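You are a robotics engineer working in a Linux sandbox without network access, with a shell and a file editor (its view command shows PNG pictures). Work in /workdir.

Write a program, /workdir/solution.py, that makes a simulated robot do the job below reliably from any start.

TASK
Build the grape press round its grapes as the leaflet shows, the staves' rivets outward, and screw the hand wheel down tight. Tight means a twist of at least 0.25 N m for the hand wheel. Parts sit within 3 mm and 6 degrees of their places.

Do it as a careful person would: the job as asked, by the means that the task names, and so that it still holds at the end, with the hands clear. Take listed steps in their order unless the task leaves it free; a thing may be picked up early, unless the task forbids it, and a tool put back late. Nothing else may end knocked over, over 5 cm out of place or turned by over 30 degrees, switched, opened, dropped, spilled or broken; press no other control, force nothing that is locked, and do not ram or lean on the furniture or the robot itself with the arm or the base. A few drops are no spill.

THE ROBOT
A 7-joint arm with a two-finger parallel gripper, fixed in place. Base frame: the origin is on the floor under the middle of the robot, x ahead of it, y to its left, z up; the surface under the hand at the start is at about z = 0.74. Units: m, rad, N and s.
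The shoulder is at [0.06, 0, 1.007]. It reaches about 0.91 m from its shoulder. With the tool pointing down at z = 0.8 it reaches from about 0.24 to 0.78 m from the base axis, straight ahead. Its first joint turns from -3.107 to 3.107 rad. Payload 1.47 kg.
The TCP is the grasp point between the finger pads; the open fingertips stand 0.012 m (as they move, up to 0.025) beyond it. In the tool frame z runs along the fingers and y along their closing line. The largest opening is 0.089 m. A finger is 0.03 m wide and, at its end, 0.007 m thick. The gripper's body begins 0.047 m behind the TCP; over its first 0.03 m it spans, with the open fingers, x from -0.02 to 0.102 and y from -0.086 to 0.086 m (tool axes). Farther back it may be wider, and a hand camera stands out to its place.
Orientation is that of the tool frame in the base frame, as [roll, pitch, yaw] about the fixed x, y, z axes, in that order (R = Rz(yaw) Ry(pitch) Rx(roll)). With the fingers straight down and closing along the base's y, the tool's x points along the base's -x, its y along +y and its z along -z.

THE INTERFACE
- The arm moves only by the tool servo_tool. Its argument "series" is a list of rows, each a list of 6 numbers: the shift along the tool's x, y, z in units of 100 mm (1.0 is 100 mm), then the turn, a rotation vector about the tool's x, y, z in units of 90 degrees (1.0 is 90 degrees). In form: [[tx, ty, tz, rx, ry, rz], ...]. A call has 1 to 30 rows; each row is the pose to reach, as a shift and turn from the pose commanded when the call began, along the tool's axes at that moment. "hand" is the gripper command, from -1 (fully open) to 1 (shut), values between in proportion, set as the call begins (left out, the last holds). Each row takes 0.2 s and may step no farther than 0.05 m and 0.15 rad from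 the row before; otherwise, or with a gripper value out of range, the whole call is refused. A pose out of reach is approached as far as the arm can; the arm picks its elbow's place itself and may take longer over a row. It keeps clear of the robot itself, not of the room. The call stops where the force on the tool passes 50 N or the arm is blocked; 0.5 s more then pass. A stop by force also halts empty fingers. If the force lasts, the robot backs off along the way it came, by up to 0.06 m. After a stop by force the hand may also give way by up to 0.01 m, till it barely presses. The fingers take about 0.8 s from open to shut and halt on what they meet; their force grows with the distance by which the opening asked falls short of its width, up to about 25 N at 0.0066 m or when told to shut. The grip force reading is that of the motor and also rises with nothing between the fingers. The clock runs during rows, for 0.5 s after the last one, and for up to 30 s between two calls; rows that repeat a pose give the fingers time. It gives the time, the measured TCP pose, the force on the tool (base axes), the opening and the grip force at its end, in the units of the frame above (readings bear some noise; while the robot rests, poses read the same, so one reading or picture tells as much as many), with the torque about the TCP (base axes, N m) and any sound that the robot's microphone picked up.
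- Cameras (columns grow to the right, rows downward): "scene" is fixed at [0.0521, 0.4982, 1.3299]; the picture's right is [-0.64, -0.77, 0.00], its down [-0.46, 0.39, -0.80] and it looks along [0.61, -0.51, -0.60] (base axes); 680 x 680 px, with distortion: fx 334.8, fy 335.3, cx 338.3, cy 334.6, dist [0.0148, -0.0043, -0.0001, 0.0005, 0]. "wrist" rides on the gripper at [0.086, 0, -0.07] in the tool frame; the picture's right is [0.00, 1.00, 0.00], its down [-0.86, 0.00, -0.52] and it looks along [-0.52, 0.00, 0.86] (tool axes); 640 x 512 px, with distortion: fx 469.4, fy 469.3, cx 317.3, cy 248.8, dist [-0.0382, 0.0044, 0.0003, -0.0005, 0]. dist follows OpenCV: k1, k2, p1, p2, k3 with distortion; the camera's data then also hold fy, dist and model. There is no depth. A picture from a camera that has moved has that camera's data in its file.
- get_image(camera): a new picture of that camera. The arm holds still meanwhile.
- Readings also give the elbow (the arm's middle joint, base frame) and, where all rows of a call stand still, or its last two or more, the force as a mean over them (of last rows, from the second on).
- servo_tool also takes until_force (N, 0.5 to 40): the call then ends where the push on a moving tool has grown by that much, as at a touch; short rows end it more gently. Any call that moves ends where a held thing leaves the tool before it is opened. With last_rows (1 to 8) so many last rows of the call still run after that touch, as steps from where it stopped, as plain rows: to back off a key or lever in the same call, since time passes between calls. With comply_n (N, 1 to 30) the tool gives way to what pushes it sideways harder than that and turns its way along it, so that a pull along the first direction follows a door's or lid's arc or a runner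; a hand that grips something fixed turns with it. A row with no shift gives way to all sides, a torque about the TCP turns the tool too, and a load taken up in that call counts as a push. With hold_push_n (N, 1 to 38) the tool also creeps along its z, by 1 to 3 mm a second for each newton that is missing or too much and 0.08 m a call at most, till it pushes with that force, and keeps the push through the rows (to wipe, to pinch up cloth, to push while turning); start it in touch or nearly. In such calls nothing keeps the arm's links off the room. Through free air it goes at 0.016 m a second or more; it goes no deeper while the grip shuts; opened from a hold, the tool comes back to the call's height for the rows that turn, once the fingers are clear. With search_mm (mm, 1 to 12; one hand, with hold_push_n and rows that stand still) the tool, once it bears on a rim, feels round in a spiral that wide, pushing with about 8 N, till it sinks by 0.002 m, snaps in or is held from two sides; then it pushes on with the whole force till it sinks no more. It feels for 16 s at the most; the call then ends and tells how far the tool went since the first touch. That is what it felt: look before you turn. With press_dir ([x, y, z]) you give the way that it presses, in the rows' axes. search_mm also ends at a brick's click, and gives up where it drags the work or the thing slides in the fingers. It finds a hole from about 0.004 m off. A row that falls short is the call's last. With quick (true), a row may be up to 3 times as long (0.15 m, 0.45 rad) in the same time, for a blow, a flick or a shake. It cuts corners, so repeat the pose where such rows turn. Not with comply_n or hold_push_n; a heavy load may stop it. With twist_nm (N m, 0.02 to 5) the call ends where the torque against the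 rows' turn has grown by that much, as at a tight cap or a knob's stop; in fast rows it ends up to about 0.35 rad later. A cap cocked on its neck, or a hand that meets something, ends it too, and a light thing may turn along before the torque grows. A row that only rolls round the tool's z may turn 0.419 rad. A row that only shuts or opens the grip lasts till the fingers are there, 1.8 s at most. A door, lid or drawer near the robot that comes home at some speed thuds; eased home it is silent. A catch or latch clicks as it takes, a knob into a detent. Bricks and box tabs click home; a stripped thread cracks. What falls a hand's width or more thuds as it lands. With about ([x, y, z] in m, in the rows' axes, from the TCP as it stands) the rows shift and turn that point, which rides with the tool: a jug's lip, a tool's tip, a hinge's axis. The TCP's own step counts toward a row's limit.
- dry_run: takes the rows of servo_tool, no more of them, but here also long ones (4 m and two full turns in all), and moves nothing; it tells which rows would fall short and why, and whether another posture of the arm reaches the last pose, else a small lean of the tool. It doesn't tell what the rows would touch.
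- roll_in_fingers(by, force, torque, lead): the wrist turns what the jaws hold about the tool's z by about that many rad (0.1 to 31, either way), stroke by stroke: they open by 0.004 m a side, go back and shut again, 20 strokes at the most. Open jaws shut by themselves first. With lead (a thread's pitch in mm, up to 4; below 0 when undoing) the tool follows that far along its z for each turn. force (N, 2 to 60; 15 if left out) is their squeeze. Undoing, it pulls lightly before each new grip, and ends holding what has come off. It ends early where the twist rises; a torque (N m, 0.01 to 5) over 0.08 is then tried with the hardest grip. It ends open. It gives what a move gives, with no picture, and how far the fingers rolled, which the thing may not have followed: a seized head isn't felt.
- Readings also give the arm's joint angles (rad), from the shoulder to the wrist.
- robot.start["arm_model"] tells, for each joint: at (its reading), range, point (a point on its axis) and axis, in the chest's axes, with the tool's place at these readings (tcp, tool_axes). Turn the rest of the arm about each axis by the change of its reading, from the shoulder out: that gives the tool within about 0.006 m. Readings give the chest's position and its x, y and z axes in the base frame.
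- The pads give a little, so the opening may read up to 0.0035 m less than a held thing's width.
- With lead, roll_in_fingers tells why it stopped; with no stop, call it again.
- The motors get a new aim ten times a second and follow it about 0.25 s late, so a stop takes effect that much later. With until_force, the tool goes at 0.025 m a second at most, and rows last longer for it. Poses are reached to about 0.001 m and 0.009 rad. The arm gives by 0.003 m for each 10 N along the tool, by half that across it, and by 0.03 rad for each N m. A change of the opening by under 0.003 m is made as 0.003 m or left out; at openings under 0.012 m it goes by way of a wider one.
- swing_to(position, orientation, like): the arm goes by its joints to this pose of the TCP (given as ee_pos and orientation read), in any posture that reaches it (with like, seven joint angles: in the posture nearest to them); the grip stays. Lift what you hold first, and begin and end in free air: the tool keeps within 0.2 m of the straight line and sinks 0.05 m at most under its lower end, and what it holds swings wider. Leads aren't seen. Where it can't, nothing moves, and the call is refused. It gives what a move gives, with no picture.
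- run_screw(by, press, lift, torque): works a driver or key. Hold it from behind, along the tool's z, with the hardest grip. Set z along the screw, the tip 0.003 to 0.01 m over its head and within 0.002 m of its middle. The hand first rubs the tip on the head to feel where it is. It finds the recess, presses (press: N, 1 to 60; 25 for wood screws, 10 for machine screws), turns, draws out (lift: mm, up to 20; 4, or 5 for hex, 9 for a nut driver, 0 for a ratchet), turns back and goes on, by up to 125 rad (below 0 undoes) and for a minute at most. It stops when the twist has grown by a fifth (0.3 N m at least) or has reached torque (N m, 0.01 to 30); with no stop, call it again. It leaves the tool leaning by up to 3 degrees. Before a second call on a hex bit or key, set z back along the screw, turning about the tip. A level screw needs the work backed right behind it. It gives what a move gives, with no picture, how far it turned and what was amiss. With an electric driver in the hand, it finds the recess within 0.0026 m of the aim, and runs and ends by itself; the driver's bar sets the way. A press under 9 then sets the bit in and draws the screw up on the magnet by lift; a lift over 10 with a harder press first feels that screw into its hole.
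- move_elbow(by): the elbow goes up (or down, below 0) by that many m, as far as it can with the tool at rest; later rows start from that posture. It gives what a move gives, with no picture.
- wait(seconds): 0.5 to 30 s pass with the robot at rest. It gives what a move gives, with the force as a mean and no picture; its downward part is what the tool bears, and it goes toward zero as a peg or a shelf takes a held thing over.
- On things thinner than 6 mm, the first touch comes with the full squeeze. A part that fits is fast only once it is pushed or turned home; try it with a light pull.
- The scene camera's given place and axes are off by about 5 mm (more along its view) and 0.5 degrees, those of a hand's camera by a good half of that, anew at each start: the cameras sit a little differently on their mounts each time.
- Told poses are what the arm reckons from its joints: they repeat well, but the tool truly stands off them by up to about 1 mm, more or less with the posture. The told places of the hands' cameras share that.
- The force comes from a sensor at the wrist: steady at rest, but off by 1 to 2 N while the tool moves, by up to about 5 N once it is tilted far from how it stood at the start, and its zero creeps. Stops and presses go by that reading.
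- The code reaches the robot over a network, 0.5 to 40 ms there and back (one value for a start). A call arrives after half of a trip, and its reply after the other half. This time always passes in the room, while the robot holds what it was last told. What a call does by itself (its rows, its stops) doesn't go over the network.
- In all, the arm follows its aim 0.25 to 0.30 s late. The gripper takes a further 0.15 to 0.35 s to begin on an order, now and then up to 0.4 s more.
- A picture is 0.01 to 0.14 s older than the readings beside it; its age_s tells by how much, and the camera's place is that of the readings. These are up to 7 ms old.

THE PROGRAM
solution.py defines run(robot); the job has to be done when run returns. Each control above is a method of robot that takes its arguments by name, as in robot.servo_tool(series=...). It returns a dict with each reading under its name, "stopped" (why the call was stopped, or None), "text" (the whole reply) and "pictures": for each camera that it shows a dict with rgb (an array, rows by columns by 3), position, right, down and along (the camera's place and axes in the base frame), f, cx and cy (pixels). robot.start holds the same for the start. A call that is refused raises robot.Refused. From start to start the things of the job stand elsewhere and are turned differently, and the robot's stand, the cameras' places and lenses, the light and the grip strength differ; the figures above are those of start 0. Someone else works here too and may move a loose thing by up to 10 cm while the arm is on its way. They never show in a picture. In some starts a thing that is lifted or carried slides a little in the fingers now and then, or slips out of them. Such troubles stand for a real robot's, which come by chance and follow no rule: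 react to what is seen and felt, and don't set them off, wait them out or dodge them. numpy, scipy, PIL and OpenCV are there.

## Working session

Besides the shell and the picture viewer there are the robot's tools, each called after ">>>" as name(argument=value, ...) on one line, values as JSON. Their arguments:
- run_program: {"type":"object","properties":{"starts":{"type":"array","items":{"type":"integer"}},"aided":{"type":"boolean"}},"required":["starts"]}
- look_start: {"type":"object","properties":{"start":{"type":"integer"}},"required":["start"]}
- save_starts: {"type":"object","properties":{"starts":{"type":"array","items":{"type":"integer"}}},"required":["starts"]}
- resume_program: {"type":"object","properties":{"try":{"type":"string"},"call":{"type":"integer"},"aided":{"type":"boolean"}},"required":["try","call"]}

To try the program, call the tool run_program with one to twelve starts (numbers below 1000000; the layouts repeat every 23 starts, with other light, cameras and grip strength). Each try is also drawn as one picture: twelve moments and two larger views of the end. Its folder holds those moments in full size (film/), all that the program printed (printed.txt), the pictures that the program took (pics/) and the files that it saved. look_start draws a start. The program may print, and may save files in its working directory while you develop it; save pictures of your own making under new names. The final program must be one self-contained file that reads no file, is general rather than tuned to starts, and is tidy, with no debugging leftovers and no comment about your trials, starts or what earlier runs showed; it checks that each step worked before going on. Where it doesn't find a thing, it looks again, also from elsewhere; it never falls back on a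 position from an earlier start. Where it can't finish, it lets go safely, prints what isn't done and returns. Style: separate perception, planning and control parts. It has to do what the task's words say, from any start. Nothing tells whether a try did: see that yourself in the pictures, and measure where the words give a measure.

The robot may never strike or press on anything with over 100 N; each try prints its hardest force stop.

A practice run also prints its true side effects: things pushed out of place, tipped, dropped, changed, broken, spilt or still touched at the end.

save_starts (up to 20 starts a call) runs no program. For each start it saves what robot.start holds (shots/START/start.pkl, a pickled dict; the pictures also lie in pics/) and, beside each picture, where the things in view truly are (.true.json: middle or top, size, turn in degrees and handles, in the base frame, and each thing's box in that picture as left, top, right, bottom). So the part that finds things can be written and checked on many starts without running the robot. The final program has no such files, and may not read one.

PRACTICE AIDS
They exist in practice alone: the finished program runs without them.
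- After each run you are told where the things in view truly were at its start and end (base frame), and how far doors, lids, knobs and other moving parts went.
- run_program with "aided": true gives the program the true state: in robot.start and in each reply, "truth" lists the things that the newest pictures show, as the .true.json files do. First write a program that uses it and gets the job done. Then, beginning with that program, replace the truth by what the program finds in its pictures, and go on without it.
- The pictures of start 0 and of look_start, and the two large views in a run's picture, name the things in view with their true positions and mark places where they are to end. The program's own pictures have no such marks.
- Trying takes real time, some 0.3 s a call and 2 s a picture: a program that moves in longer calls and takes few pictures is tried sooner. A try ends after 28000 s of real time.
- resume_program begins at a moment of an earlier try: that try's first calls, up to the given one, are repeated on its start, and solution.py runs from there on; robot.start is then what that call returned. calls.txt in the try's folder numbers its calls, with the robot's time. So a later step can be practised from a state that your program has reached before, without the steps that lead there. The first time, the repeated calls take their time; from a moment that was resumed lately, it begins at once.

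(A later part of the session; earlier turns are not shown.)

```bash
cd /workdir; cat src/h_*.py
```

```text
# ======================================================================================
# Control: the job
# ======================================================================================

class Builder:
    TOUCH = 5.0               # N
    TIGHT = 0.35              # N m
    PATIENCE = 14             # moves without headway
    PROBES = ((0, 0), (0, 0), (0, 2), (0, -2), (2, 0), (-2, 0))       # mm along the part's x and y

    def __init__(self, robot):
        self.arm, self.room = Arm(robot), Room()
        self.planner = Planner(Kinematics(robot.start), self.room)
        self.scout = Scout(self.arm, self.planner)
        self.grip = None      # on the part that is being handled
        self.staves_home = False

    def build(self):
        """Works through the leaflet until it is done, or nothing more comes of trying."""
        self.scout.survey()
        fruitless = best = 0
        while self.room.open_steps() and fruitless < self.PATIENCE:
            step = self.room.open_steps()[0]
            with noting_setbacks(step.kind.name):
                self.advance(step)
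            if self.grip:
                self.recover()
            placed = sum(thing.place is not None for thing in self.room.things)
            fruitless, best = 0 if placed > best else fruitless + 1, max(best, placed)

    def advance(self, step):
        """Moves one part to its place, or to a spot from where it can go there."""
        if step.kind is HOOP and not self.staves_home:
            self.staves_home = self.scout.inspect_staves()
            return
        if not self.room.loose(step.kind):
            return self.scout.search_table(step.kind)
        move = self.approach(step)
        if move.grip.width == 0:
            self.rake(move)
        else:
            self.take(move)
            self.deliver(move, step)
        move.grip.thing.made_way = move.grip.thing.kind is not step.kind
        if move.place and step.kind is not WHEEL:
            self.check_seats(move.grip.thing)

    def deliver(self, move, step):
        if move.slides:
            self.arm.touch(move.tool.raised(move.grip.tool.p[2] - move.tool.p[2]), 3 * self.TOUCH)
        elif move.place:
            self.set_in(move, step)
        else:
            self.set_aside(move)
        if move.place and step.kind is WHEEL:
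            self.screw_down(move)
        else:
            self.let_go(move)

    def check_seats(self, thing):
        """Sees that the part sits in its place, and that it hasn't pushed its fellow out of its own."""
        view = self.scout.look()
        fellows = [other for other in self.room.of_kind(thing.kind) if other.place and other.kind is not STAVE]
        for part in [thing] + fellows:
            self.scout.check_seat(part, view)

    def recover(self):
        """Frees the hand after a setback, and sees where things are now."""
        grip, lifted = self.grip, self.room.held
        with noting_setbacks(grip.thing.kind.name):
            move = self.arm.holding and self.planner.parking_move(grip)
            if move:
                self.set_aside(move)
                self.let_go(move)
        with noting_setbacks(grip.thing.kind.name):
            if self.grip:
                self.let_go_here()
                self.scout.find_again(grip.thing)
            if lifted and np.linalg.norm((lifted.middle - self.room.press.middle)[:2]) < 0.2:
                self.scout.inspect_press()

    def let_go_here(self):
        """Lowers what the fingers may hold until it rests, opens them and rises."""
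        arm, grip, lifted = self.arm, self.grip, self.room.held
        self.grip = self.room.held = None
        if arm.holding:
            arm.holding = False
            arm.touch(Pose((*arm.pose.p[:2], TABLE), arm.pose.R), self.TOUCH)
        if lifted:
            lifted.pose = arm.pose * grip.hold.inverse()
        arm.set_fingers(min(max(arm.opening + 6 * MM, grip.release), FULL_OPENING))
        way_out = straight(arm.pose, arm.pose.raised(60 * MM), 12 * MM)
        if not lifted and near(arm.pose, grip.tool, 6 * MM, 0.1):
            way_out = map(grip.way_in, way_out)
        arm.follow(way_out)

    def withdraw(self):
        if self.grip:
            self.let_go_here()
        self.scout.perch()

    # ---- taking a part

    def approach(self, step):
        """Hovers over a part until fresh pictures bear out the plan; returns the move."""
        thing, sightings = None, 0
        for _ in range(6):
            move = self.planner.plan(step, thing) or (sightings and move.followed())
            if not move:
                self.scout.find_again(thing or self.room.loose(step.kind)[0])
                raise Setback("no grip was found")
            grip, sightings = move.grip, sightings if move.grip.thing is thing else 0
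            hover = self.planner.hover(grip.entry, gripper_points(round(grip.opening / MM)), 70 * MM)
            if sightings and hover and near(hover, self.arm.pose, 12 * MM, 0.3):
                return move
            self.scout.go(hover, grip.opening)
            if sightings > 1:
                return move
            thing, was = grip.thing, grip.thing.pose
            if self.scout.confirm(thing):
                sightings += 1
            elif self.scout.find_again(thing) and not thing.place:
                sightings = 2 if near(thing.pose, was, 4 * MM, 0.1) else 0
            else:
                break
        raise Setback("it isn't where it was seen")

    def take(self, move):
        grip = self.grip = move.grip
        grip.thing.failed_holds.append(grip.hold)         # it counts as failed until it has worked
        self.pinch(grip)
        if not move.slides:
            self.lift(grip)
        grip.thing.failed_holds.clear()

    def descend(self, grip):
        top = Pose((*grip.tool.p[:2], self.arm.aim.p[2]), grip.tool.R)
        self.arm.move(grip.way_in(top), grip.opening)
        self.arm.follow(map(grip.way_in, straight(top, grip.tool, 4.5 * MM)), until_force=self.TOUCH)
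        if self.arm.pose.p[2] > grip.tool.p[2] + 2 * MM:
            raise Setback("the fingers met something on their way down")

    def pinch(self, grip):
        arm = self.arm
        self.descend(grip)
        arm.set_fingers(0.0)
        if abs(arm.opening - grip.width) > 3.5 * MM:
            raise Setback(f"the fingers closed to {arm.opening / MM:.0f} mm")
        grip.hold = grip.hold * grip.tool.inverse() * arm.pose

    def lift(self, grip):
        """Raises the part a little, and puts it back if it doesn't come along as it should."""
        arm, thing = self.arm, grip.thing
        start, width, rack = arm.aim, arm.opening, thing.rack
        arm.holding, self.room.held, thing.rack = True, thing, None
        if np.any(grip.escape):
            arm.move(arm.pose.raised(2 * MM))
            arm.move(arm.pose.shifted(grip.escape))
        caught = arm.touch(arm.pose.raised(22 * MM), 3 * self.TOUCH)
        if caught or abs(arm.opening - width) > 1.2 * MM:
            arm.touch(start, self.TOUCH)
            arm.holding, self.room.held, thing.rack = False, None, rack
            raise Setback("it is caught" if caught else "it slid in the fingers")

    def rake(self, move):
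        self.grip = move.grip
        self.descend(move.grip)
        self.arm.touch(move.tool, 3 * self.TOUCH)
        self.rise(move)

    # ---- setting it down

    def carry(self, move, least):
        """Takes the part to over its goal, and sees how it sits in the fingers."""
        grip = move.grip
        self.scout.go(self.planner.hover(move.tool, grip.bulk(), least, Planner.CARRY_MARGIN), grip=grip)
        grip.hold = hold_seen(self.scout.look(), grip, self.room.without())

    def line_up(self, move, least, probe=(0, 0)):
        """Brings the part, as it sits in the fingers, square over its goal."""
        tool = move.tool.shifted(move.goal.R @ (*probe, 0) * MM)
        hover = self.planner.hover(tool, move.grip.bulk(), least)
        if not (hover and near(hover, self.arm.pose, 0.1, 0.6)):
            raise Setback("it sits askew in the fingers")
        self.arm.move(hover)
        return tool

    def lower(self, move, tool, **manner):
        """Lowers the part till it touches; returns how far over its goal that is."""
        touched = self.arm.touch(tool.raised(0 if move.drop else -10 * MM), self.TOUCH, **manner)
        if not (touched or move.drop):
            raise Setback("it found nothing to rest on")
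        return self.arm.pose.p[2] - tool.p[2]

    def let_go(self, move):
        self.arm.set_fingers(max(move.grip.release, self.arm.opening))
        self.rise(move)

    def rise(self, move):
        move.grip.thing.pose = move.goal
        self.grip = self.room.held = None
        self.arm.move(self.planner.lifted(self.arm.pose, self.arm.pose.p[2] + 90 * MM) or self.arm.pose)

    def set_aside(self, move):
        self.carry(move, 30 * MM)
        if not self.planner.can_set(move, 3 * MM, MM):
            raise Setback("it sits askew in the fingers")
        self.lower(move, self.line_up(move, 20 * MM))

    def set_in(self, move, step):
        """Lowers the part into its place; where it bears on a rim, tries again a little aside."""
        def lead_in(pose):
            over_entry = (pose.p[2] - move.tool.p[2] - step.entry) / MM
            return pose.shifted(move.goal.R @ X * step.lead_in
                                * np.interp(over_entry, (-25, -8, 8, 25), (0, 1, 1, 0)))

        arm, grip, taken = self.arm, move.grip, move.grip.hold
        for probe in self.PROBES:
            least = max(step.entry - move.drop, 0) + 12 * MM
            self.carry(move, least)
            slid = abs(grip.hold.p[2] - taken.p[2])
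            margins = np.array((2.4, 2.0, 1.5, 1.0) if step.tipped else (1.0,)) * MM
            if not (lean_of(move.goal * grip.hold) < step.lean + 0.15 and slid < step.slide
                    and any(self.planner.can_set(move, step.drop + 4 * MM, margin) for margin in margins)):
                raise Setback("it sits askew in the fingers")
            left = self.lower(move, self.line_up(move, least, probe), pace=step.pace, detour=lead_in)
            if step.tipped:
                arm.settle(move.tool)
            if self.goes_in(move, left, entered=step.entry - move.drop - left - slid / 2):
                return
            arm.move(arm.pose.raised(10 * MM))
        raise Setback("it doesn't go in")

    def goes_in(self, move, left, entered):
        """Whether a part may be let go that has stopped so far over its goal, and so deep in its guide."""
        if move.grip.thing.kind is WHEEL:
            return self.thread_catches(move.grip)
        return left < 2.5 * MM or (move.grip.thing.kind is STAVE and entered > MM and self.let_sink(move))

    def let_sink(self, move):
        """Opens round a stave that is in its socket's mouth and follows it down; takes it again
        if it doesn't sink."""
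        self.arm.set_fingers(move.grip.release)
        if not self.arm.touch(move.tool, self.TOUCH):
            return True
        self.arm.set_fingers(0.0)
        self.arm.holding = True
        return False

    # ---- the hand wheel

    def thread_catches(self, grip):
        """Turns the wheel, pushed onto the spindle, and tries with a light pull whether it is fast."""
        arm = self.arm
        hub = (arm.pose * grip.hold.inverse()).p
        arm.follow([nudged(arm.aim, hub, (0, 0, 0, 0, 0, -0.13 * k)) for k in range(1, 16)], hold_push_n=6)
        low = arm.pose
        arm.touch(low.raised(9 * MM), 12, pace=MM)
        return arm.pose.p[2] < low.p[2] + 3.5 * MM

    def screw_down(self, move):
        """Spins the wheel down its thread; if it binds early, backs it off and tries again."""
        arm, grip = self.arm, move.grip
        left = arm.pose.p[2] - move.tool.p[2]
        arm.set_fingers(grip.width + 14 * MM)
        for attempt in range(3):
            arm.touch(self.over_spindle(move, left + 3 * MM + fingertip(grip.width)), self.TOUCH)
            if attempt:
                arm.call("roll_in_fingers", by=-2 * np.pi, lead=-2, force=20)
            for _ in range(5):
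                if arm.call("roll_in_fingers", by=4 * np.pi, lead=2, torque=self.TIGHT + 0.05, force=20):
                    break
            tight, left = self.takes_twist(grip), self.height_left(move)
            if left < (3 * MM if tight else -3 * MM):
                break
        self.rise(move)
        self.scout.check_seat(grip.thing, self.scout.look())
        for wheel in self.room.of_kind(WHEEL):
            wheel.place = wheel.place if tight and abs(left) < 3 * MM else None
            if not wheel.place and np.linalg.norm(wheel.pose.p - move.goal.p) < 20 * MM:
                raise Impasse("the hand wheel is on its thread, but didn't come down tight")

    @staticmethod
    def over_spindle(move, height):
        """The upright tool at that height over the wheel's place."""
        return Pose(move.goal(UP * height), tool_axes(azimuth(move.goal.p)))

    def height_left(self, move):
        """Feels with the shut fingers how far over its place the wheel stands."""
        arm = self.arm
        top = self.over_spindle(move, 2 * WHEEL.shape.half_size[2] + fingertip(0.0))
        arm.move(top.raised(25 * MM))
        arm.set_fingers(0.0)
        arm.touch(top.raised(-5 * MM), self.TOUCH)
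        left = arm.pose.p[2] - top.p[2]
        arm.move(top.raised(25 * MM))
        arm.set_fingers(move.grip.width + 18 * MM)
        return left

    def takes_twist(self, grip):
        """Whether the wheel, gripped hard and turned little by little, bears the twist."""
        arm, free, twist = self.arm, self.arm.twist, 0.0
        arm.set_fingers(0.0)
        for _ in range(25 if abs(arm.opening - grip.width) < 3.5 * MM else 0):
            arm.follow([arm.aim * Pose.flat(0, 0, 0, 0.005)] * 2)
            twist = arm.twist - free
            if twist > self.TIGHT:
                break
        arm.set_fingers(grip.width + 14 * MM)
        return twist > self.TIGHT


def run(robot):
    builder = Builder(robot)
    try:
        builder.build()
    except (Setback, Impasse) as trouble:
        print(trouble)
    with noting_setbacks("withdrawing"):
        builder.withdraw()
    missing = [step.kind.name for step in builder.room.open_steps()]
    print(f"Not done: {', '.join(missing)}." if missing else "The press is built and tight.")
```

```bash
cd /workdir; cat src/g_*.py src/f_*.py
```

```text
# ======================================================================================
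# Control: looking about
# ======================================================================================

class Scout:
    """Takes the camera round and keeps the room's list of things up to date."""

    FOUND = 0.5               # silhouette score from which a part counts as seen
    RACK_FOUND = 0.3
    PRESENT = 0.55            # share of a part that has to show its colour
    FILLED = 0.86             # the same for a stave to count as standing in its socket
    ALL_ROUND = ((0, 0.5), (1.6, 0), (2.4, 0.2), (0, 0.12), (-1.6, 0), (-2.4, 0.2))   # roll, pitch

    def __init__(self, arm, planner):
        self.arm, self.planner, self.room = arm, planner, planner.room
        self.white, self.mount = None, Pose()

    def shot(self):
        return self.arm.picture(), self.arm.pose, self.arm.opening

    def develop(self, shots):
        return [View(picture, self.white, self.mount, tool, opening)
                for picture, tool, opening in shots]

    def look(self):
        return self.develop([self.shot()])[0]

    def go(self, goal, opening=None, grip=None):
        """Travels clear of all things, with the fingers at that opening or holding the grip."""
        if self.arm.contorted and not grip:
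            self.perch()
        self.travel(goal, opening, grip)

    def travel(self, goal, opening, grip=None):
        if grip:
            points, margin = grip.bulk(), Planner.CARRY_MARGIN
        else:
            points, margin = gripper_points(round(max(opening, self.arm.opening) / MM)), Planner.PATH_MARGIN
        corners = goal and self.planner.route(self.arm.pose, goal, points, margin)
        if not corners:
            raise Setback("there is no clear path")
        first, last = corners
        if np.linalg.norm(first.p - self.arm.pose.p) > MM:
            self.arm.move(first)
        self.arm.sweep(last, opening)
        if last is not goal:
            self.arm.move(goal)

    @staticmethod
    def high_pose(angle, pitch=0.0):
        return Pose(SHOULDER + heading(angle) * 0.53 + UP * (TABLE + 0.43), tool_axes(angle, pitch))

    def perch(self):
        """Goes as high over the table as the arm's posture lets it, and sets that posture right."""
        pose = self.high_pose(np.clip(azimuth(self.arm.pose.p), -0.8, 0.8), 0.6)
        try:
            self.travel(pose, self.arm.opening)
        except Setback:
            if self.arm.pose.p[2] < TABLE + 0.26:
                raise
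        self.arm.swing(pose, self.planner.kinematics.solve(pose))

    def shot_of(self, target, distance, roll=0.0, pitch=0.5):
        self.go(self.planner.viewpoint(target, distance, roll, pitch), FULL_OPENING)
        return self.shot()

    def views_round(self, spot, angles=ALL_ROUND, distance=0.35):
        """Views of a spot, from those of the sides that can be got to."""
        shots = []
        for angle in angles:
            with noting_setbacks("looking round"):
                shots.append(self.shot_of(spot, distance, *angle))
        return self.develop(shots) or [self.look()]

    def sweep_table(self, spread=0.8):
        """Pictures of the whole table; the tool has to be high above it."""
        angles = np.linspace(-spread, spread, 9) * (-1 if self.arm.pose.p[1] > 0 else 1)
        poses = [self.high_pose(angle, 0.4 if k % 2 else 0.8) for k, angle in enumerate(angles)]
        self.arm.swing(poses[0], self.planner.kinematics.solve(poses[0]))
        shots = []
        for pose in poses:
            self.arm.sweep(pose, FULL_OPENING)
            shots.append(self.shot())
        return shots

    # ---- the first survey

    def survey(self):
        shots = self.sweep_table()
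        self.white = table_colour([picture for picture, _, _ in shots])
        if not self.find_furniture(self.develop(shots)):
            shots += self.sweep_table(1.1)
            if not self.find_furniture(self.develop(shots)):
                raise Setback("the press and its two racks weren't found")
        shots += self.calibrate_on_press(shots)
        views = self.develop(shots)
        for rack in self.room.loose(RACK):
            self.orient_rack(rack, views)
        for step in STEPS[1:]:
            self.find_parts(step.kind, len(step.places), views)
        self.room.table = TableTop(views, self.room.things)

    def find_furniture(self, views):
        room = self.room
        room.things = []
        for score, pose in Finder(views, []).anywhere(PRESS)[:1]:
            if score > self.FOUND:
                room.press = room.add(PRESS, pose)
        for score, pose in Finder(views, room.things).anywhere(PRINTS, np.linspace(-1, 1, 21))[:1]:
            if score > self.RACK_FOUND:
                room.add(LEAFLET, pose)
        for score, pose in Finder(views, room.things).anywhere(stocked_rack(RACK_SLOTS))[:2]:
            if score > self.RACK_FOUND:
                rack = room.add(RACK, pose)
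                for slot in RACK_SLOTS:
                    room.add(STAVE, pose * slot, rack=rack, slot=slot)
        return room.press in room.things and len(room.loose(RACK)) == 2

    def calibrate_on_press(self, earlier):
        """Looks at the press from all round, for its pose and for the camera's true seat."""
        press, others = self.room.press, self.room.without(self.room.press)
        shots = [self.shot_of(press.pose(UP * 60 * MM), 0.35, *angle) for angle in self.ALL_ROUND]
        press.pose, self.mount, fit = calibrate(self.develop(earlier + shots), press, others)
        if fit < 0.6:
            raise Setback("the press couldn't be measured")
        views = self.develop(shots)
        press.pose = max((press.pose * Pose(R=socket.R) for socket in SOCKETS),
                         key=lambda pose: spout_and_feet_seen(views, pose))
        return shots

    def orient_rack(self, rack, views):
        """Finds out which way the rivets face, looking from the rack's ends if need be."""
        others = self.room.without(rack, *self.room.staves_in(rack))
        outward = np.sign((rack.pose.p - self.room.press.pose.p) @ rack.pose.R[:, 0])
        ends = [rack.pose((side * outward * 70 * MM, 0, 0)) for side in (1, -1)]
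        while True:
            ways = [refine(views, Thing(stocked_rack(RACK_SLOTS), rack.pose * Pose.flat(0, 0, 0, yaw)),
                           others)[0] for yaw in (0, np.pi)]
            rivets = [rivets_seen(views, [Thing(STAVE, way * slot) for slot in RACK_SLOTS], others)
                      for way in ways]
            if (max(rivets) > 0.02 and min(rivets) < 0.01) or not ends:
                return self.room.set_pose(rack, ways[int(np.argmax(rivets))])
            views = views + self.develop([self.shot_of(ends.pop(0) + UP * 60 * MM, 0.3)])

    def find_parts(self, kind, count, views):
        """Adds up to so many parts of the kind that the views show."""
        for score, pose in Finder(views, self.room.things).anywhere(kind)[:count]:
            if score > self.FOUND:
                self.room.add(kind, refine(views, Thing(kind, pose), self.room.things)[0])

    # ---- looking again

    def relocate(self, thing, views, reach, swing):
        """Measures the thing anew if it is within reach of where it was; tells whether it is."""
        whole = thing.rack or thing
        staves = self.room.staves_in(whole)
        kind = stocked_rack(tuple(stave.slot for stave in staves)) if staves else whole.kind
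        others = self.room.without(whole, *staves)
        finder, swing = Finder(views, others), min(swing, np.pi / whole.kind.folds)
        score, pose = finder.near(kind, whole.pose, reach, np.arange(-swing, swing + 0.01, 0.1))
        if reach > 20 * MM:
            score, pose = finder.near(kind, pose, 15 * MM, np.linspace(-0.15, 0.15, 7))
        if score < (self.RACK_FOUND if whole.kind is RACK else self.FOUND):
            return False
        self.room.set_pose(whole, refine(views, Thing(kind, pose), others, reaches=(10, 6, 4, 2, 2))[0])
        return True

    def refresh(self, views):
        """Measures anew those things on the table that don't show where they were."""
        for thing in filter(self.room.stands_free, self.room.without()):
            if colour_seen(views, thing, self.room.without(thing)) < 0.8:
                self.relocate(thing, views, 0.13, np.pi)

    def confirm(self, thing):
        """Takes a picture from here, and tells whether the thing is about where it was."""
        views, others = [self.look()], self.room.without(thing)
        on_table = thing.rack or self.room.on_table(thing)
        if not (on_table and self.relocate(thing, views, 10 * MM, 0.1)):
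            pose, fit = refine(views, thing, others, (2 * MM, 2 * MM, 0, 0, 0, 0.03))
            if fit > 0.3 and not thing.rack:
                thing.pose = pose
            elif on_table:
                return False
        return colour_seen(views, thing, others) > self.PRESENT

    def find_moved(self, thing):
        """Looks for a thing that has been pushed about on the table; tells whether it is found."""
        if not self.room.stands_free(thing.rack or thing):
            return False
        views = self.views_round(thing.middle, self.ALL_ROUND[:2], 0.42)
        return (self.relocate(thing, views, 0.13, np.pi)
                and colour_seen(views, thing, self.room.without(thing)) > self.PRESENT)

    def pick_out(self, thing, views, centre, reach, cell):
        """Adds a part that lies anyhow within reach of the centre; tells whether it is found."""
        kind, known, table = thing.kind, self.room.without(), self.room.table
        self.refresh(views)
        for spot in Carving(views, known, table, kind, centre, reach, cell).bright_spots():
            central = np.linalg.norm(spot - centre) < 90 * MM and len(views) <= len(self.ALL_ROUND)
            close = views if central else self.views_round(spot)
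            self.refresh([] if central else close)
            span = 2 * kind.shape.radius + 15 * MM
            pose = Carving(close, known, table, kind, spot, span, 3 * MM).best_pose()
            if pose and colour_seen(close, Thing(kind, pose), known) > 0.75 * self.PRESENT:
                self.room.things.append(thing)
                self.room.set_pose(thing, pose)
                self.room.note_place(thing)
                return True
        return False

    def find_fallen(self, thing):
        """Looks all round for a thing that may lie anyhow; forgets it unless it is found."""
        self.room.forget(thing)
        over_press = np.linalg.norm((thing.middle - self.room.press.middle)[:2]) < 0.1
        spot = np.array([*thing.middle[:2], TABLE + (0.1 if over_press else 0.04)])
        return self.pick_out(thing, self.views_round(spot), spot, 0.33, 6 * MM)

    def find_again(self, thing):
        return self.find_moved(thing) or self.find_fallen(thing)

    def search_table(self, kind):
        """Looks over the whole table for one more part of the kind."""
        for spread in (0.9, 1.15, 0.7):
            self.perch()
            views, count = self.develop(self.sweep_table(spread)), len(self.room.things)
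            if kind is not STAVE:
                self.find_parts(kind, 1, views)
            if len(self.room.things) > count or self.pick_out(
                    Thing(kind, Pose()), views, (0.55, 0, TABLE), 0.7, 8 * MM):
                return
        raise Impasse(f"no {kind.name} was found")

    # ---- checking the work

    def measure_seat(self, thing, views, least):
        """Measures a part in the press and notes whether it is in its place; tells whether it could."""
        others = self.room.without(thing)
        if thing.kind is STAVE:
            pose, seen = thing.pose, colour_seen(views, thing, others) > self.FILLED
        else:
            pose, fit = seat_pose(views, thing, others)
            seen = fit > least and colour_seen(views, Thing(thing.kind, pose), others) > self.PRESENT
        if seen:
            thing.pose = pose
            self.room.note_place(thing)
        return seen

    def check_seat(self, thing, view):
        """Makes sure that a part sits in its place; else it is found, and counts as loose."""
        if self.measure_seat(thing, [view], 0.3) and thing.place:
            return
        views = [view] + self.views_round(thing.middle, self.ALL_ROUND[1:5:3], 0.27)
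        if not self.measure_seat(thing, views, 0.3):
            self.find_fallen(thing)

    def inspect_staves(self):
        """Sees from all round whether every stave is home; those that aren't count as loose."""
        room, staves = self.room, self.room.of_kind(STAVE)
        views = self.views_round(room.press.pose(UP * 100 * MM), distance=0.3)
        fits = np.array([socket_fit(views, stave, room.without(stave)) for stave in staves])
        strays = [stave for stave, fit in zip(staves, fits) if fit < 0.6 * np.median(fits)]
        room.forget(*strays)
        for stave in strays:
            self.find_fallen(stave)
        return room.open_steps()[0].kind is not STAVE

    def inspect_press(self):
        """Sees after a mishap whether the parts that lie free in the press are still in place."""
        room = self.room
        parts = [thing for thing in room.of_kind(PLATE, BLOCK, BRIDGE) if thing.place]
        views = parts and self.views_round(room.press.middle, self.ALL_ROUND[:2] + self.ALL_ROUND[4:5], 0.3)
        for thing in parts:
            if not (self.measure_seat(thing, views, 0.5) or colour_seen(views, thing, room.without(thing)) > 0.3):
                thing.place = None
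            if not thing.place:
                return room.loosen_above(thing)


# ======================================================================================
# Control: the arm
# ======================================================================================

class Setback(Exception):
    """A step didn't work; it may be tried again."""


class Impasse(Exception):
    """The job can't go on."""


@contextmanager
def noting_setbacks(subject):
    try:
        yield
    except Setback as setback:
        print(f"{subject}: {setback}")


class Arm:
    """Motions of the tool. `aim` is the commanded pose, kept in step with the readings."""

    def __init__(self, robot):
        self.robot = robot
        self.reading = robot.start
        self.aim = self.pose
        self.holding = False

    @property
    def pose(self):
        axes = Rotation.from_euler("xyz", self.reading["orientation"]).as_matrix()
        return Pose(self.reading["ee_pos"], axes)

    @property
    def opening(self):
        return self.reading["grip_width"]

    @property
    def twist(self):
        """The torque on the tool about the upright."""
        return self.reading["ft_torque"][2]

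    @property
    def contorted(self):
        """Whether the elbow has drifted far to the side, or the wrist has flipped or is about to."""
        joints = self.reading["joint angles"]
        return abs(joints[2]) > 1.1 or abs(joints[4]) > 1.6 or joints[5] < 0.0

    def call(self, control, **arguments):
        """Runs one control and returns why it stopped, or None."""
        try:
            self.reading = getattr(self.robot, control)(**arguments)
        except self.robot.Refused as refusal:
            raise Setback(f"{control} was refused: {refusal}") from None
        stop, self.aim = self.reading["stopped"], self.pose
        if self.holding and ("left the tool" in (stop or "") or self.opening < 2 * MM):
            self.holding = False
            raise Setback("the part left the fingers")
        return stop

    def follow(self, poses, opening=None, **options):
        """Runs through the poses and returns why it stopped early, or None."""
        if opening is not None:
            options["hand"] = float(np.clip(1 - 2 * opening / FULL_OPENING, -1, 1))
        poses = list(poses)
        while poses:
            origin, rows = self.aim.inverse(), []
            while poses and len(rows) < 30:
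                step = origin * poses[0]
                swing = turn_vector(step.R)
                if rows and np.linalg.norm(swing) > 2.8:
                    break
                rows.append(np.r_[step.p * 10, swing / (np.pi / 2)].tolist())
                target = poses.pop(0)
            stop = self.call("servo_tool", series=rows, **options)
            if not stop and np.linalg.norm(self.pose.p - target.p) > 8 * MM:
                stop = "the pose wasn't reached"
            if stop:
                return stop
            self.aim = between(target, self.pose, min(1.0, 0.25 + np.linalg.norm(rows[-1]) / 1.5))
        return None

    def travel(self, poses, opening=None):
        """Runs through free air and comes to rest."""
        stop = self.follow(poses + poses[-1:], opening)
        if stop:
            raise Setback(stop)

    @property
    def stride(self):
        return (28 if self.holding else 46) * MM

    def move(self, goal, opening=None):
        self.travel(straight(self.aim, goal, self.stride, self.holding), opening)

    def sweep(self, goal, opening=None):
        self.travel(arc(self.aim, goal, self.stride, self.holding), opening)

    def touch(self, goal, force, pace=4.5 * MM, detour=lambda pose: pose):
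        """Moves until the force has grown that much; tells whether it did."""
        way = [detour(pose) for pose in straight(self.aim, goal, pace)]
        return self.follow(way, until_force=force) is not None

    def settle(self, goal):
        """Takes out what is left of a small level error."""
        for _ in range(3):
            error = (goal.p - self.pose.p) * (1, 1, 0)
            if 0.5 * MM < np.linalg.norm(error) < 3 * MM:
                self.follow([self.aim.shifted(error)] * 2)

    def set_fingers(self, opening):
        self.holding = False
        self.follow([self.aim] * 3, opening)

    def swing(self, goal, joints):
        self.call("swing_to", position=goal.p.tolist(), like=joints.tolist(),
                  orientation=Rotation.from_matrix(goal.R).as_euler("xyz").tolist())

    def picture(self):
        return self.robot.get_image(camera="wrist")["pictures"]["wrist"]
```

```bash
cd /workdir; cat src/e_*.py
```

```text
# ======================================================================================
# Planning: grips, places and paths
# ======================================================================================

class Room:
    """What is known to stand on the table."""

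    def __init__(self):
        self.things = []
        self.press = None
        self.held = None              # the thing in the fingers, which is in nobody's way
        self.table = None

    def add(self, kind, pose, **details):
        self.things.append(Thing(kind, pose, **details))
        return self.things[-1]

    def forget(self, *lost):
        self.things = [thing for thing in self.things if thing not in lost]
        for thing in lost:
            thing.rack = thing.place = None

    def without(self, *left_out):
        return [thing for thing in self.things if thing not in (self.held, *left_out)]

    def of_kind(self, *kinds):
        return [thing for thing in self.things if thing.kind in kinds]

    def loose(self, kind):
        return [thing for thing in self.of_kind(kind) if not thing.place]

    def open_places(self, step):
        return [place for place in step.places if all(t.place is not place for t in self.things)]

    def open_steps(self):
        return [step for step in STEPS if self.open_places(step)]

    def goals(self, step):
        """The open places of a step, each with every pose in which a part fills it."""
        return [(place, self.press.pose * place * Pose.flat(0, 0, 0, fold * 2 * np.pi / step.kind.folds))
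                for place in self.open_places(step) for fold in range(step.kind.folds)]

    def note_place(self, thing):
        """Notes the place that the thing fills, if any, and tells whether there is one."""
        step, thing.place = next(step for step in STEPS if step.kind is thing.kind), None
        for place, goal in self.goals(step):
            turning = turn_vector(thing.pose.R @ goal.R.T) * (1, 1, not step.spins)
            if (np.linalg.norm(thing.middle - goal(thing.shape.middle)) < step.slack
                    and np.linalg.norm(turning) < 0.075):
                thing.place = place
        return thing.place is not None

    def loosen_above(self, thing):
        """What was built in after the thing has to be seen to again."""
        kinds = [step.kind for step in STEPS]
        for other in self.of_kind(*kinds[kinds.index(thing.kind) + 1:]):
            other.place = None

    def staves_in(self, rack):
        return [thing for thing in self.things if thing.rack is rack]

    def set_pose(self, thing, pose):
        """Notes where a thing is seen, and with it the staves that it holds."""
        if np.linalg.norm(pose(thing.shape.middle) - thing.middle) > 15 * MM:
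            thing.failed_holds.clear()
        thing.pose = pose
        for stave in self.staves_in(thing):
            stave.pose = pose * stave.slot

    @staticmethod
    def on_table(thing):
        return bounds(thing.shape, thing.pose)[0][2] < TABLE + 3 * MM

    def stands_free(self, thing):
        """Whether the thing stands flat on the table, where it may be pushed about."""
        return thing.kind not in (PRESS, LEAFLET, STAVE) and thing.pose.tilt < 0.05 and self.on_table(thing)

    def clearance(self, points, limit, ignored=()):
        """How far the points are from the nearest thing, up to limit."""
        things = self.without(*ignored)
        if not things:
            return limit
        boxes = np.array([bounds(thing.shape, thing.pose) for thing in things]) + [[-limit], [limit]]
        rows = np.ascontiguousarray(points.T)
        met = np.all((boxes[:, 0] < rows.max(axis=1)) & (boxes[:, 1] > rows.min(axis=1)), axis=1)
        for k in np.flatnonzero(met):
            near = points[np.all((rows > boxes[k, 0, :, None]) & (rows < boxes[k, 1, :, None]), axis=0)]
            if len(near):
                limit = min(limit, things[k].shape.distance(things[k].pose.inverse()(near)).min())
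        return limit


@dataclass(eq=False)
class Grip:
    """A way to take a thing."""
    thing: Thing
    width: float
    hold: Pose                # the tool in the thing's frame
    tool: Pose = None         # the tool as it takes the thing
    opening: float = 0.0      # of the fingers as they come down
    margin: float = 0.0       # room that they keep from other things
    cost: float = 0.0
    slant: tuple = (0, 0, 0)      # level shift from which the fingers come in over their last stretch
    escape: tuple = (0, 0, 0)     # level shift that frees the thing before it is lifted

    STRETCH = 25 * MM

    def way_in(self, pose):
        """A pose straight over the grip, moved onto the line along which the fingers come in."""
        return pose.shifted(np.multiply(self.slant, min((pose.p[2] - self.tool.p[2]) / self.STRETCH, 1)))

    @property
    def entry(self):
        return self.tool.shifted(self.slant)

    @property
    def release(self):
        return max(self.width + 4.5 * MM, 15 * MM)

    @property
    def play(self):
        """How far the thing may swing between the pads: widely, if it is taken off its middle."""
        lever = self.tool.R @ (self.hold.inverse()(self.thing.shape.middle) - UP * 14 * MM)
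        return 0.9 if abs(np.cross(lever, UP) @ self.tool.R[:, 1]) > 15 * MM else 0.15

    def load(self):
        """Points on the thing, in the tool frame."""
        return self.hold.inverse()(self.thing.shape.surface(4 * MM))

    def bulk(self):
        """Points on the thing and on the gripper that holds it, in the tool frame."""
        return np.vstack([self.load(), gripper_points(round(self.width / MM))])


@dataclass(eq=False)
class Move:
    """A grip and where it takes the thing: to a place in the press, or aside onto the table."""
    grip: Grip
    goal: Pose
    place: Pose = None
    tipped: bool = False
    drop: float = 0.0
    slides: bool = False      # whether the thing slides there instead of being lifted

    def followed(self):
        """The same move if its thing is seen only a little off from where it was planned, or None."""
        tool = self.grip.thing.pose * self.grip.hold
        if self.slides or not near(tool, self.grip.tool, 4 * MM, 0.05):
            return None
        return replace(self, grip=replace(self.grip, tool=tool))

    @property
    def tool(self):
        """The tool as it lets go: the thing is then `drop` too high where it is held.

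        A tipped thing's far foot is set a little short, since it slides on as the thing drops."""
        if not self.tipped:
            return (self.goal * self.grip.hold).raised(self.drop)
        held_at, half_size = self.grip.hold.p[0], self.grip.thing.shape.half_size
        far_end = np.array([-np.copysign(half_size[0], held_at), 0, 1.5 * half_size[2]])
        tip = (0, 0, 0, 0, self.drop / (far_end[0] - held_at), 0)
        return self.goal * nudged(self.grip.hold, far_end, tip)


def leaning_hold(pitch, width):
    """The tool in a pinch's frame, leaning about the closing line, its lowest part at the origin."""
    axes = tool_axes(0, pitch)
    tip = np.array([np.clip(14 * pitch, -8, 8), 0, 15 * abs(np.sin(pitch))]) * MM
    return Pose(tip - axes[:, 2] * fingertip(width), axes)


class Planner:
    PITCHES = (0, 0.12, -0.12, 0.24, -0.24, 0.38, -0.38, 0.52, 0.66, 0.8, 0.92, 1.04, 1.14)
    STEEPEST = 1.2            # lean of the tool
    AMPLE = 4 * MM            # room round the gripper
    LIFT = 40 * MM
    PATH_MARGIN = 10 * MM
    CARRY_MARGIN = 26 * MM    # a thing that is carried may slide in the fingers

    def __init__(self, kinematics, room):
        self.kinematics, self.room = kinematics, room

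    def reaches(self, tool):
        """Whether the arm gets there with its wrist and forearm clear."""
        joints, radius = self.kinematics.solve(tool), self.kinematics.LINK_RADIUS
        if joints is None:
            return False
        balls = self.kinematics.links(joints)
        return balls[:, 2].min() > TABLE + radius and self.room.clearance(balls, radius) >= radius

    def clear(self, points, tools, margin, ignored=()):
        """Whether points that ride with the tool keep off the things at all these poses."""
        return all(self.room.clearance(tool(points), margin, ignored) >= margin for tool in tools)

    def gripper_fits(self, tool, grip, opening, margin, detour=lambda pose: pose):
        """Whether the gripper can come down to the pose and work its fingers there."""
        shut, wide = (gripper_points(round(width / MM)) for width in (grip.width, opening))
        column = [detour(tool.raised(height * MM)) for height in (0, 7, 15, 25, 45, 70, 100)]
        return (tool(shut)[:, 2].min() > TABLE + 0.5 * MM
                and self.clear(shut, column[:1], margin, [grip.thing])
                and self.clear(wide, column, margin, [grip.thing]))

    # ---- taking a thing

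    def grips(self, thing, use, margin):
        """All ways to take the thing as it lies, whether they can be done or not."""
        found = []
        for pinch in thing.kind.pinches:
            frame = thing.pose * pinch.pose
            if frame.R[2, 2] < -0.1 or abs(frame.R[2, 1]) > 0.87 or use not in pinch.uses:
                continue
            for side, pitch, skew in product((0, np.pi), self.PITCHES, pinch.skews):
                hold = pinch.pose * Pose.flat(0, 0, 0, side) * leaning_hold(pitch, pinch.width)
                tool = nudged(thing.pose, frame.p, (0, 0, 0, 0, 0, skew)) * hold
                span = (pinch.width + 30 * MM * abs(np.sin(skew))) / np.cos(skew)
                opening = np.clip(span + 4.5 * margin, 16 * MM, FULL_OPENING)
                cost = pinch.cost + 2 * lean_of(tool) - 2 * min(tool.R[2, 0], 0) + 3 * abs(skew)
                cost += roll_of(tool) ** 2 / 8 + 1 - frame.R[2, 2]
                cost += 2 * sum(near(hold, failed, 15 * MM, 0.6) for failed in thing.failed_holds)
                if span + 4 * MM < opening and lean_of(tool) < self.STEEPEST:
                    found.append(Grip(thing, pinch.width, hold, tool, opening, margin, cost))
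        return sorted(found, key=lambda grip: grip.cost)

    def can_enter(self, grip):
        """Whether the open fingers get round the thing; finds the slant at which they do."""
        thing, tool, wide = grip.thing, grip.tool, gripper_points(round(grip.opening / MM))
        steepest = UP - tool.R[:, 1] * tool.R[2, 1]
        for way in (steepest, -tool.R[:, 2]):
            grip.slant = way / way[2] * (1, 1, 0) * grip.STRETCH
            passing = [grip.way_in(tool.raised(height * MM))(wide) for height in (10, 25, 50)]
            if (self.gripper_fits(tool, grip, grip.opening, grip.margin, grip.way_in)
                    and thing.shape.distance(thing.pose.inverse()(np.vstack(passing))).min() > 0):
                return self.reaches(grip.entry.raised(self.LIFT))
        return False

    @lru_cache(maxsize=3000)
    def can_take(self, grip):
        """Whether the grip can be done; finds the shift that frees a thing under an overhang."""
        thing, fingers = grip.thing, gripper_points(round(grip.width / MM))
        if not (thing.shape.distance(grip.hold(fingers)).min() > -2.2 * MM
                and self.can_enter(grip) and self.reaches(grip.tool)):
            return False
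        if thing.rack:
            return True
        low, carried = grip.tool.raised(2 * MM), grip.bulk()
        leeway = self.room.clearance(low(carried), 3.5 * MM, [thing]) - 0.5 * MM
        shifts = [np.zeros(3)] + [heading(k * np.pi / 6) * length * MM
                                  for length in (12, 24, 40, 60) for k in range(12)]
        for shift in shifts:
            slide = [low.shifted(shift * s) for s in (0.25, 0.5, 0.75)]
            rise = [low.shifted(shift).raised(height * MM) for height in range(0, 60, 8)]
            if (self.clear(carried, rise, leeway, [thing])
                    and self.clear(carried, slide, min(leeway, 0.0), [thing]) and self.reaches(rise[3])):
                grip.escape = shift
                return True
        return False

    # ---- setting it down

    def can_set(self, move, largest_drop=0.0, margin=2 * MM):
        """Whether the move can end as planned; finds the least drop that lets the fingers open."""
        for move.drop in np.arange(0, largest_drop + 0.5 * MM, MM):
            if self.gripper_fits(move.tool, move.grip, move.grip.release, margin):
                return self.reaches(move.tool) and self.reaches(move.tool.raised(2 * self.LIFT))
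        return False

    def moves_into(self, grips, step):
        """All moves of these grips to the places in the press that no stray part blocks."""
        strays = [thing for thing in self.room.without(*{grip.thing for grip in grips})
                  if not (thing.place or thing is self.room.press)]
        found = []
        for place, goal in self.room.goals(step):
            column = np.vstack([goal.raised(height * MM)(step.kind.shape.core) for height in (0, 30)])
            if self.room.clearance(column, 0.0, self.room.without(*strays)) >= 0:
                found += [Move(grip, goal, place, step.tipped) for grip in grips
                          if lean_of(goal * grip.hold) <= step.lean]
        return sorted(found, key=lambda move: move.grip.cost + 2 * lean_of(move.tool)
                      + roll_of(move.tool) ** 2 / 8)

    def direct_move(self, thing, step, margin):
        for move in self.moves_into(self.grips(thing, "build", margin), step):
            if self.can_take(move.grip) and self.can_set(move, step.drop):
                return move
        return None

    def free_spots(self, thing, up):
        """Free places on the table; the roomy ones, far from its edges and near by come first."""
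        corners, found = thing.kind.resting(up)(thing.shape.corners), []
        size = np.linalg.norm(corners[:, :2], axis=1).max()
        for angle, radius in product(np.arange(-1.1, 1.1, 0.05), np.arange(0.36, 0.66, 0.03)):
            spot = SHOULDER + heading(angle) * radius + UP * TABLE
            column = spot + np.outer([4, 14, 30, 45, 100], UP) * MM
            room = self.room.clearance(column, size + 60 * MM, [thing]) - size
            inland = min(self.room.table.inland(spot)[0] - size, 0.14)
            if room > 5 * MM and inland > 15 * MM:
                found.append((np.linalg.norm(spot - thing.middle) / 8 - room - inland / 2, spot))
        spots = []
        for _, spot in sorted(found, key=lambda pair: pair[0]):
            if all(np.linalg.norm(spot - other) > 45 * MM for other in spots):
                spots.append(spot)
        return spots[:12]

    def moves_aside(self, grip, up, spots):
        """Moves that set the gripped thing down on the table with that axis upward."""
        rest = grip.thing.kind.resting(up)
        if lean_of(rest * grip.hold) > self.STEEPEST:
            return
        for spot in spots:
            moves = [Move(grip, Pose.flat(*spot, yaw) * rest) for yaw in np.arange(12) * np.pi / 6]
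            yield from islice((move for move in sorted(moves, key=lambda move: roll_of(move.tool))
                               if self.clear(grip.load(), [move.tool], 5 * MM, [grip.thing])
                               and self.can_set(move, margin=5 * MM)), 4)

    def staging_move(self, thing, up, margin, onward):
        """A move to a spot on the table from where onward() finds a further move."""
        spots, rest, was = self.free_spots(thing, up), thing.kind.resting(up), (thing.pose, thing.rack)
        grips = sorted((grip for grip in self.grips(thing, "aside", margin)
                        if lean_of(rest * grip.hold) <= self.STEEPEST),
                       key=lambda grip: grip.cost + 3 * lean_of(rest * grip.hold) ** 2)
        for grip in islice(filter(self.can_take, grips), 4):
            for move in islice(self.moves_aside(grip, up, spots), 12):
                thing.pose, thing.rack = move.goal, None
                further = onward()
                thing.pose, thing.rack = was
                if further:
                    return move
        return None

    def righting_move(self, thing, step, margin):
        """A move that stands the thing where it can be taken from straight above and built in."""
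        upright = replace(step, lean=min(step.lean, 0.25))
        return self.staging_move(thing, UP, margin, lambda: self.direct_move(thing, upright, self.AMPLE))

    def laying_move(self, thing, step, margin):
        """A move that lays the thing where it can be righted."""
        for up in sorted(thing.kind.ups, key=lambda up: -thing.pose.R[2] @ up)[:3]:
            move = self.staging_move(thing, up, margin, lambda: self.righting_move(thing, step, self.AMPLE))
            if move:
                return move
        return None

    def shoving_move(self, thing, step):
        """A move that slides the thing home from a little beside its place."""
        goals = [(place, goal) for place, goal in self.room.goals(step)
                 if near(goal, thing.pose, 20 * MM, 0.3) and abs(goal.p[2] - thing.pose.p[2]) < 2.5 * MM]
        if not goals:
            return None
        for grip, (place, goal) in product(self.grips(thing, "shove", MM), goals):
            move = Move(grip, goal, place, slides=True)
            if (self.gripper_fits(grip.tool, grip, grip.opening, 0.3 * MM)
                    and self.can_set(move, margin=0.3 * MM)):
                return move
        place, goal = goals[0]
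        ends = [thing.shape.middle + X * thing.shape.half_size[0] * share for share in (0.7, -0.7)]
        pushes = [(end, way * (way @ (goal(end) - thing.pose(end))))
                  for end in ends for way in thing.pose.R.T[:2]]
        end, shift = max(pushes, key=lambda push: np.linalg.norm(push[1]))
        return self.raking_move(thing, end, thing.pose.shifted(shift), 1.0 * MM, place)

    def rakes(self, thing, point, way):
        """Poses in which the shut fingers lean over the thing's rear edge, to push that point on."""
        skin = thing.pose(thing.shape.surface(3 * MM))
        behind = Pose.flat(*point[:2], skin[:, 2].max(), np.arctan2(-way[1], -way[0]))
        styles = product((8, 2.2), (0, 8, -8, 16, -16), np.arange(-5, 7) * np.pi / 6, (0.38, -0.38, 0.52, -0.52, 0.8, 1.04))
        for depth, aside, skew, pitch in sorted(styles, key=lambda style: (
                abs(style[2]) + abs(style[3] - 0.1) + abs(style[1]) / 20 - style[0] / 6)):
            if depth < 4 and abs(skew) > 0.1:
                continue
            tool = (behind * Pose.flat(thing.shape.radius + 40 * MM, aside * MM, -depth * MM,
                                       skew + np.pi * (pitch < 0)) * leaning_hold(pitch, 0.0))
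            for _ in range(8):
                gap = finger_shape(0).distance(tool.inverse()(skin)).min()
                tool = tool.shifted(way * gap)
            if gap < 0.2 * MM:
                yield tool

    def raking_move(self, thing, point, goal, margin, place=None):
        """A move in which the shut fingers push a point of the thing to where the goal has it."""
        shift = (goal(point) - thing.pose(point)) * (1, 1, 0)
        for contact in self.rakes(thing, thing.pose(point), unit(shift)):
            start = contact.shifted(-unit(shift) * (margin + 1.5 * MM))
            grip = Grip(thing, 0.0, goal.inverse() * contact.shifted(shift), start)
            move = Move(grip, goal, place, slides=True)
            way = straight(start, move.tool, 10 * MM)
            if (self.gripper_fits(start, grip, 0.0, margin) and self.reaches(start.raised(self.LIFT))
                    and self.clear(gripper_points(0), way, margin, [thing])
                    and all(map(self.reaches, [start] + way))):
                return move
        return None

    def dragging_move(self, thing, goals):
        """A move that pinches the thing and drags it to the first of the goals that it can."""
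        grips = list(islice((grip for grip in self.grips(thing, "drag", 1.5 * MM)
                             if self.can_enter(grip) and self.reaches(grip.tool)), 6))
        for goal, grip in product(goals, grips):
            move = Move(grip, goal, slides=True)
            way = straight(grip.tool, move.tool, 10 * MM)
            if self.clear(gripper_points(round(grip.width / MM)), way, MM, [thing]) and self.can_set(move):
                return move
        return None

    def can_slide(self, thing, goal):
        """Whether nothing is in the way as the thing slides to the goal, and it stays on the table."""
        way = [between(thing.pose, goal, share) for share in (0.3, 0.65, 1)]
        return (self.room.table.inland(goal(thing.shape.middle))[0] > 55 * MM
                and self.clear(thing.shape.core, way, -2 * MM, [thing]))

    def freeing_move(self, thing):
        """A move that drags or pushes a low thing over the table, to gain it room."""
        def room_at(spot):
            from_tray = np.linalg.norm((spot - self.room.press.pose.p)[:2]) - TRAY_RADIUS
            return (self.room.clearance(spot + np.outer([0, 0.035, 0.1], UP), 0.12, [thing])
                    + 2 * min(from_tray, 40 * MM)
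                    - 2 * max(abs(np.linalg.norm((spot - SHOULDER)[:2]) - 0.52), 0.17))

        def worth(pose):
            return np.sort([room_at(spot) for spot in pose(ends)]) @ (0.5, 1)

        def gainful(pushes):
            return [(point, goal) for point, goal in sorted(pushes, key=lambda push: -worth(push[1]))
                    if worth(goal) > worth(thing.pose) + 6 * MM and self.can_slide(thing, goal)]

        shape = thing.shape
        if bounds(shape, thing.pose)[1][2] > TABLE + 40 * MM or not self.room.on_table(thing):
            return None
        ends = shape.middle + np.outer([0.8, -0.8], shape.half_size * (shape.half_size == shape.half_size.max()))
        square = thing.pose.R[:, np.argmin(np.abs(thing.pose.R[2]))]
        shifts = [[(shape.middle, thing.pose.shifted(turn(UP * k * np.pi / 6) @ square * length * MM))
                   for length in (70, 35, 20)] for k in range(12)]
        swings = [(end, nudged(thing.pose, thing.middle, np.r_[0, 0, 0, UP * angle]))
                  for end, angle in product(ends, (0.45, -0.45, 0.3, -0.3))]
        pushes = sum(shifts[::3], swings) if thing.kind in (STAVE, BLOCK) else sum(shifts, [])
        moves = (self.raking_move(thing, point, goal, margin)
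                 for margin, (point, goal) in product((3 * MM, 1 * MM), gainful(pushes)))
        return (self.dragging_move(thing, [goal for _, goal in gainful(sum(shifts, []))])
                or next(filter(None, moves), None))

    def next_move(self, thing, step):
        """The move that brings the thing most nearly to its place, or None."""
        plans = product((self.AMPLE, 1.5 * MM), (self.direct_move, self.righting_move, self.laying_move))
        return (self.shoving_move(thing, step)
                or next(filter(None, (plan(thing, step, margin) for margin, plan in plans)), None)
                or self.freeing_move(thing))

    def parking_move(self, grip):
        """A move that sets the gripped thing down anywhere, turning it as little as can be."""
        kind = grip.thing.kind
        up = min((UP, *kind.ups), key=lambda up: lean_of(kind.resting(up) * grip.hold))
        return next(self.moves_aside(grip, up, self.free_spots(grip.thing, up)), None)

    def nudging_move(self, rack):
        """A move that drags an empty rack a little way from the press."""
        away = unit((rack.middle - self.room.press.middle) * (1, 1, 0)) * 35 * MM
        goals = [rack.pose.shifted(turn(UP * angle) @ away) for angle in (0, 0.5, -0.5, 1, -1)]
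        return self.dragging_move(rack, [goal for goal in goals if self.clear(
            rack.shape.surface(4 * MM), [goal], 2 * MM, [rack])])

    def clearing_move(self, thing):
        """A move that takes the thing out of the way."""
        if thing.kind is RACK:
            return None if self.room.staves_in(thing) else self.nudging_move(thing)
        grips = islice(filter(self.can_take, self.grips(thing, "aside", 1.5 * MM)), 4)
        return next(filter(None, map(self.parking_move, grips)), None)

    def plan(self, step, preferred=None):
        """A move for a part of the step (strays and near ones first), or for what is in its way."""
        parts = sorted(self.room.loose(step.kind), key=lambda part: (
            part is not preferred, part.rack is not None, np.linalg.norm((part.middle - SHOULDER)[:2])))
        spots = np.array([thing.middle for thing in parts + [self.room.press]])
        in_the_way = sorted((thing for thing in self.room.things
                             if thing.kind.pinches and not (thing.place or thing.rack or thing.made_way)
                             and np.linalg.norm(spots - thing.middle, axis=1).min() < 0.13),
                            key=lambda thing: (thing is not preferred, -thing.middle[2]))
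        moves = chain((self.next_move(part, step) for part in parts), map(self.clearing_move, in_the_way))
        return next(filter(None, moves), None)

    # ---- getting there

    def lifted(self, tool, height):
        """The pose at that height, drawn in toward the robot as far as its reach needs."""
        for inward in np.arange(0, 0.13, 0.015):
            pose = Pose((*tool.p[:2], height), tool.R).shifted(-heading(azimuth(tool.p)) * inward)
            if self.kinematics.solve(pose) is not None:
                return pose
        return None

    def route(self, start, goal, points, margin):
        """The two corners of the lowest clear path up, over and down, or None."""
        cramped = [2 * self.room.clearance(end(points), 2 * MM) - 3 * MM for end in (start, goal)]
        for height in np.arange(max(start.p[2], goal.p[2]), 1.25, 0.015):
            first = start if height - start.p[2] < MM else self.lifted(start, height)
            last = goal if height - goal.p[2] < MM else self.lifted(goal, height)
            if first is None or last is None:
                return None
            over = arc(first, last, 12 * MM)
            if (self.clear(points, over, margin)
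                    and all(pose(points)[:, 2].min() > TABLE + 0.75 * margin for pose in over)
                    and self.clear(points, straight(start, first, 12 * MM), cramped[0])
                    and self.clear(points, straight(last, goal, 12 * MM), cramped[1])
                    and all(self.reaches(pose) for pose in over[2:-1:4])):
                return first, last
        return None

    def hover(self, tool, points, least, margin=PATH_MARGIN):
        """The lowest pose, at least so far over this one, that is free all round and above."""
        for height in np.arange(least, 0.2, 5 * MM):
            column = [tool.raised(height + extra * MM) for extra in (0, 20, 40, 60)]
            if self.clear(points, column, margin):
                return self.lifted(tool, tool.p[2] + height)
        return None

    def viewpoint(self, target, distance, roll=0.0, pitch=0.5):
        """A pose that aims the camera at the target, as near to that roll and pitch as can be."""
        for share, extra in product((1, 0.6, 0.3, 0), (0, 0.2, -0.2, 0.4, -0.4)):
            tool = Pose(R=tool_axes(azimuth(target) + roll * share, pitch + extra))
            camera = tool * CAMERA_MOUNT
            tool = tool.shifted(target - camera((0, 0, distance)))
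            if self.reaches(tool) and self.clear(gripper_points(89), [tool], 15 * MM):
                return tool
        return None
```

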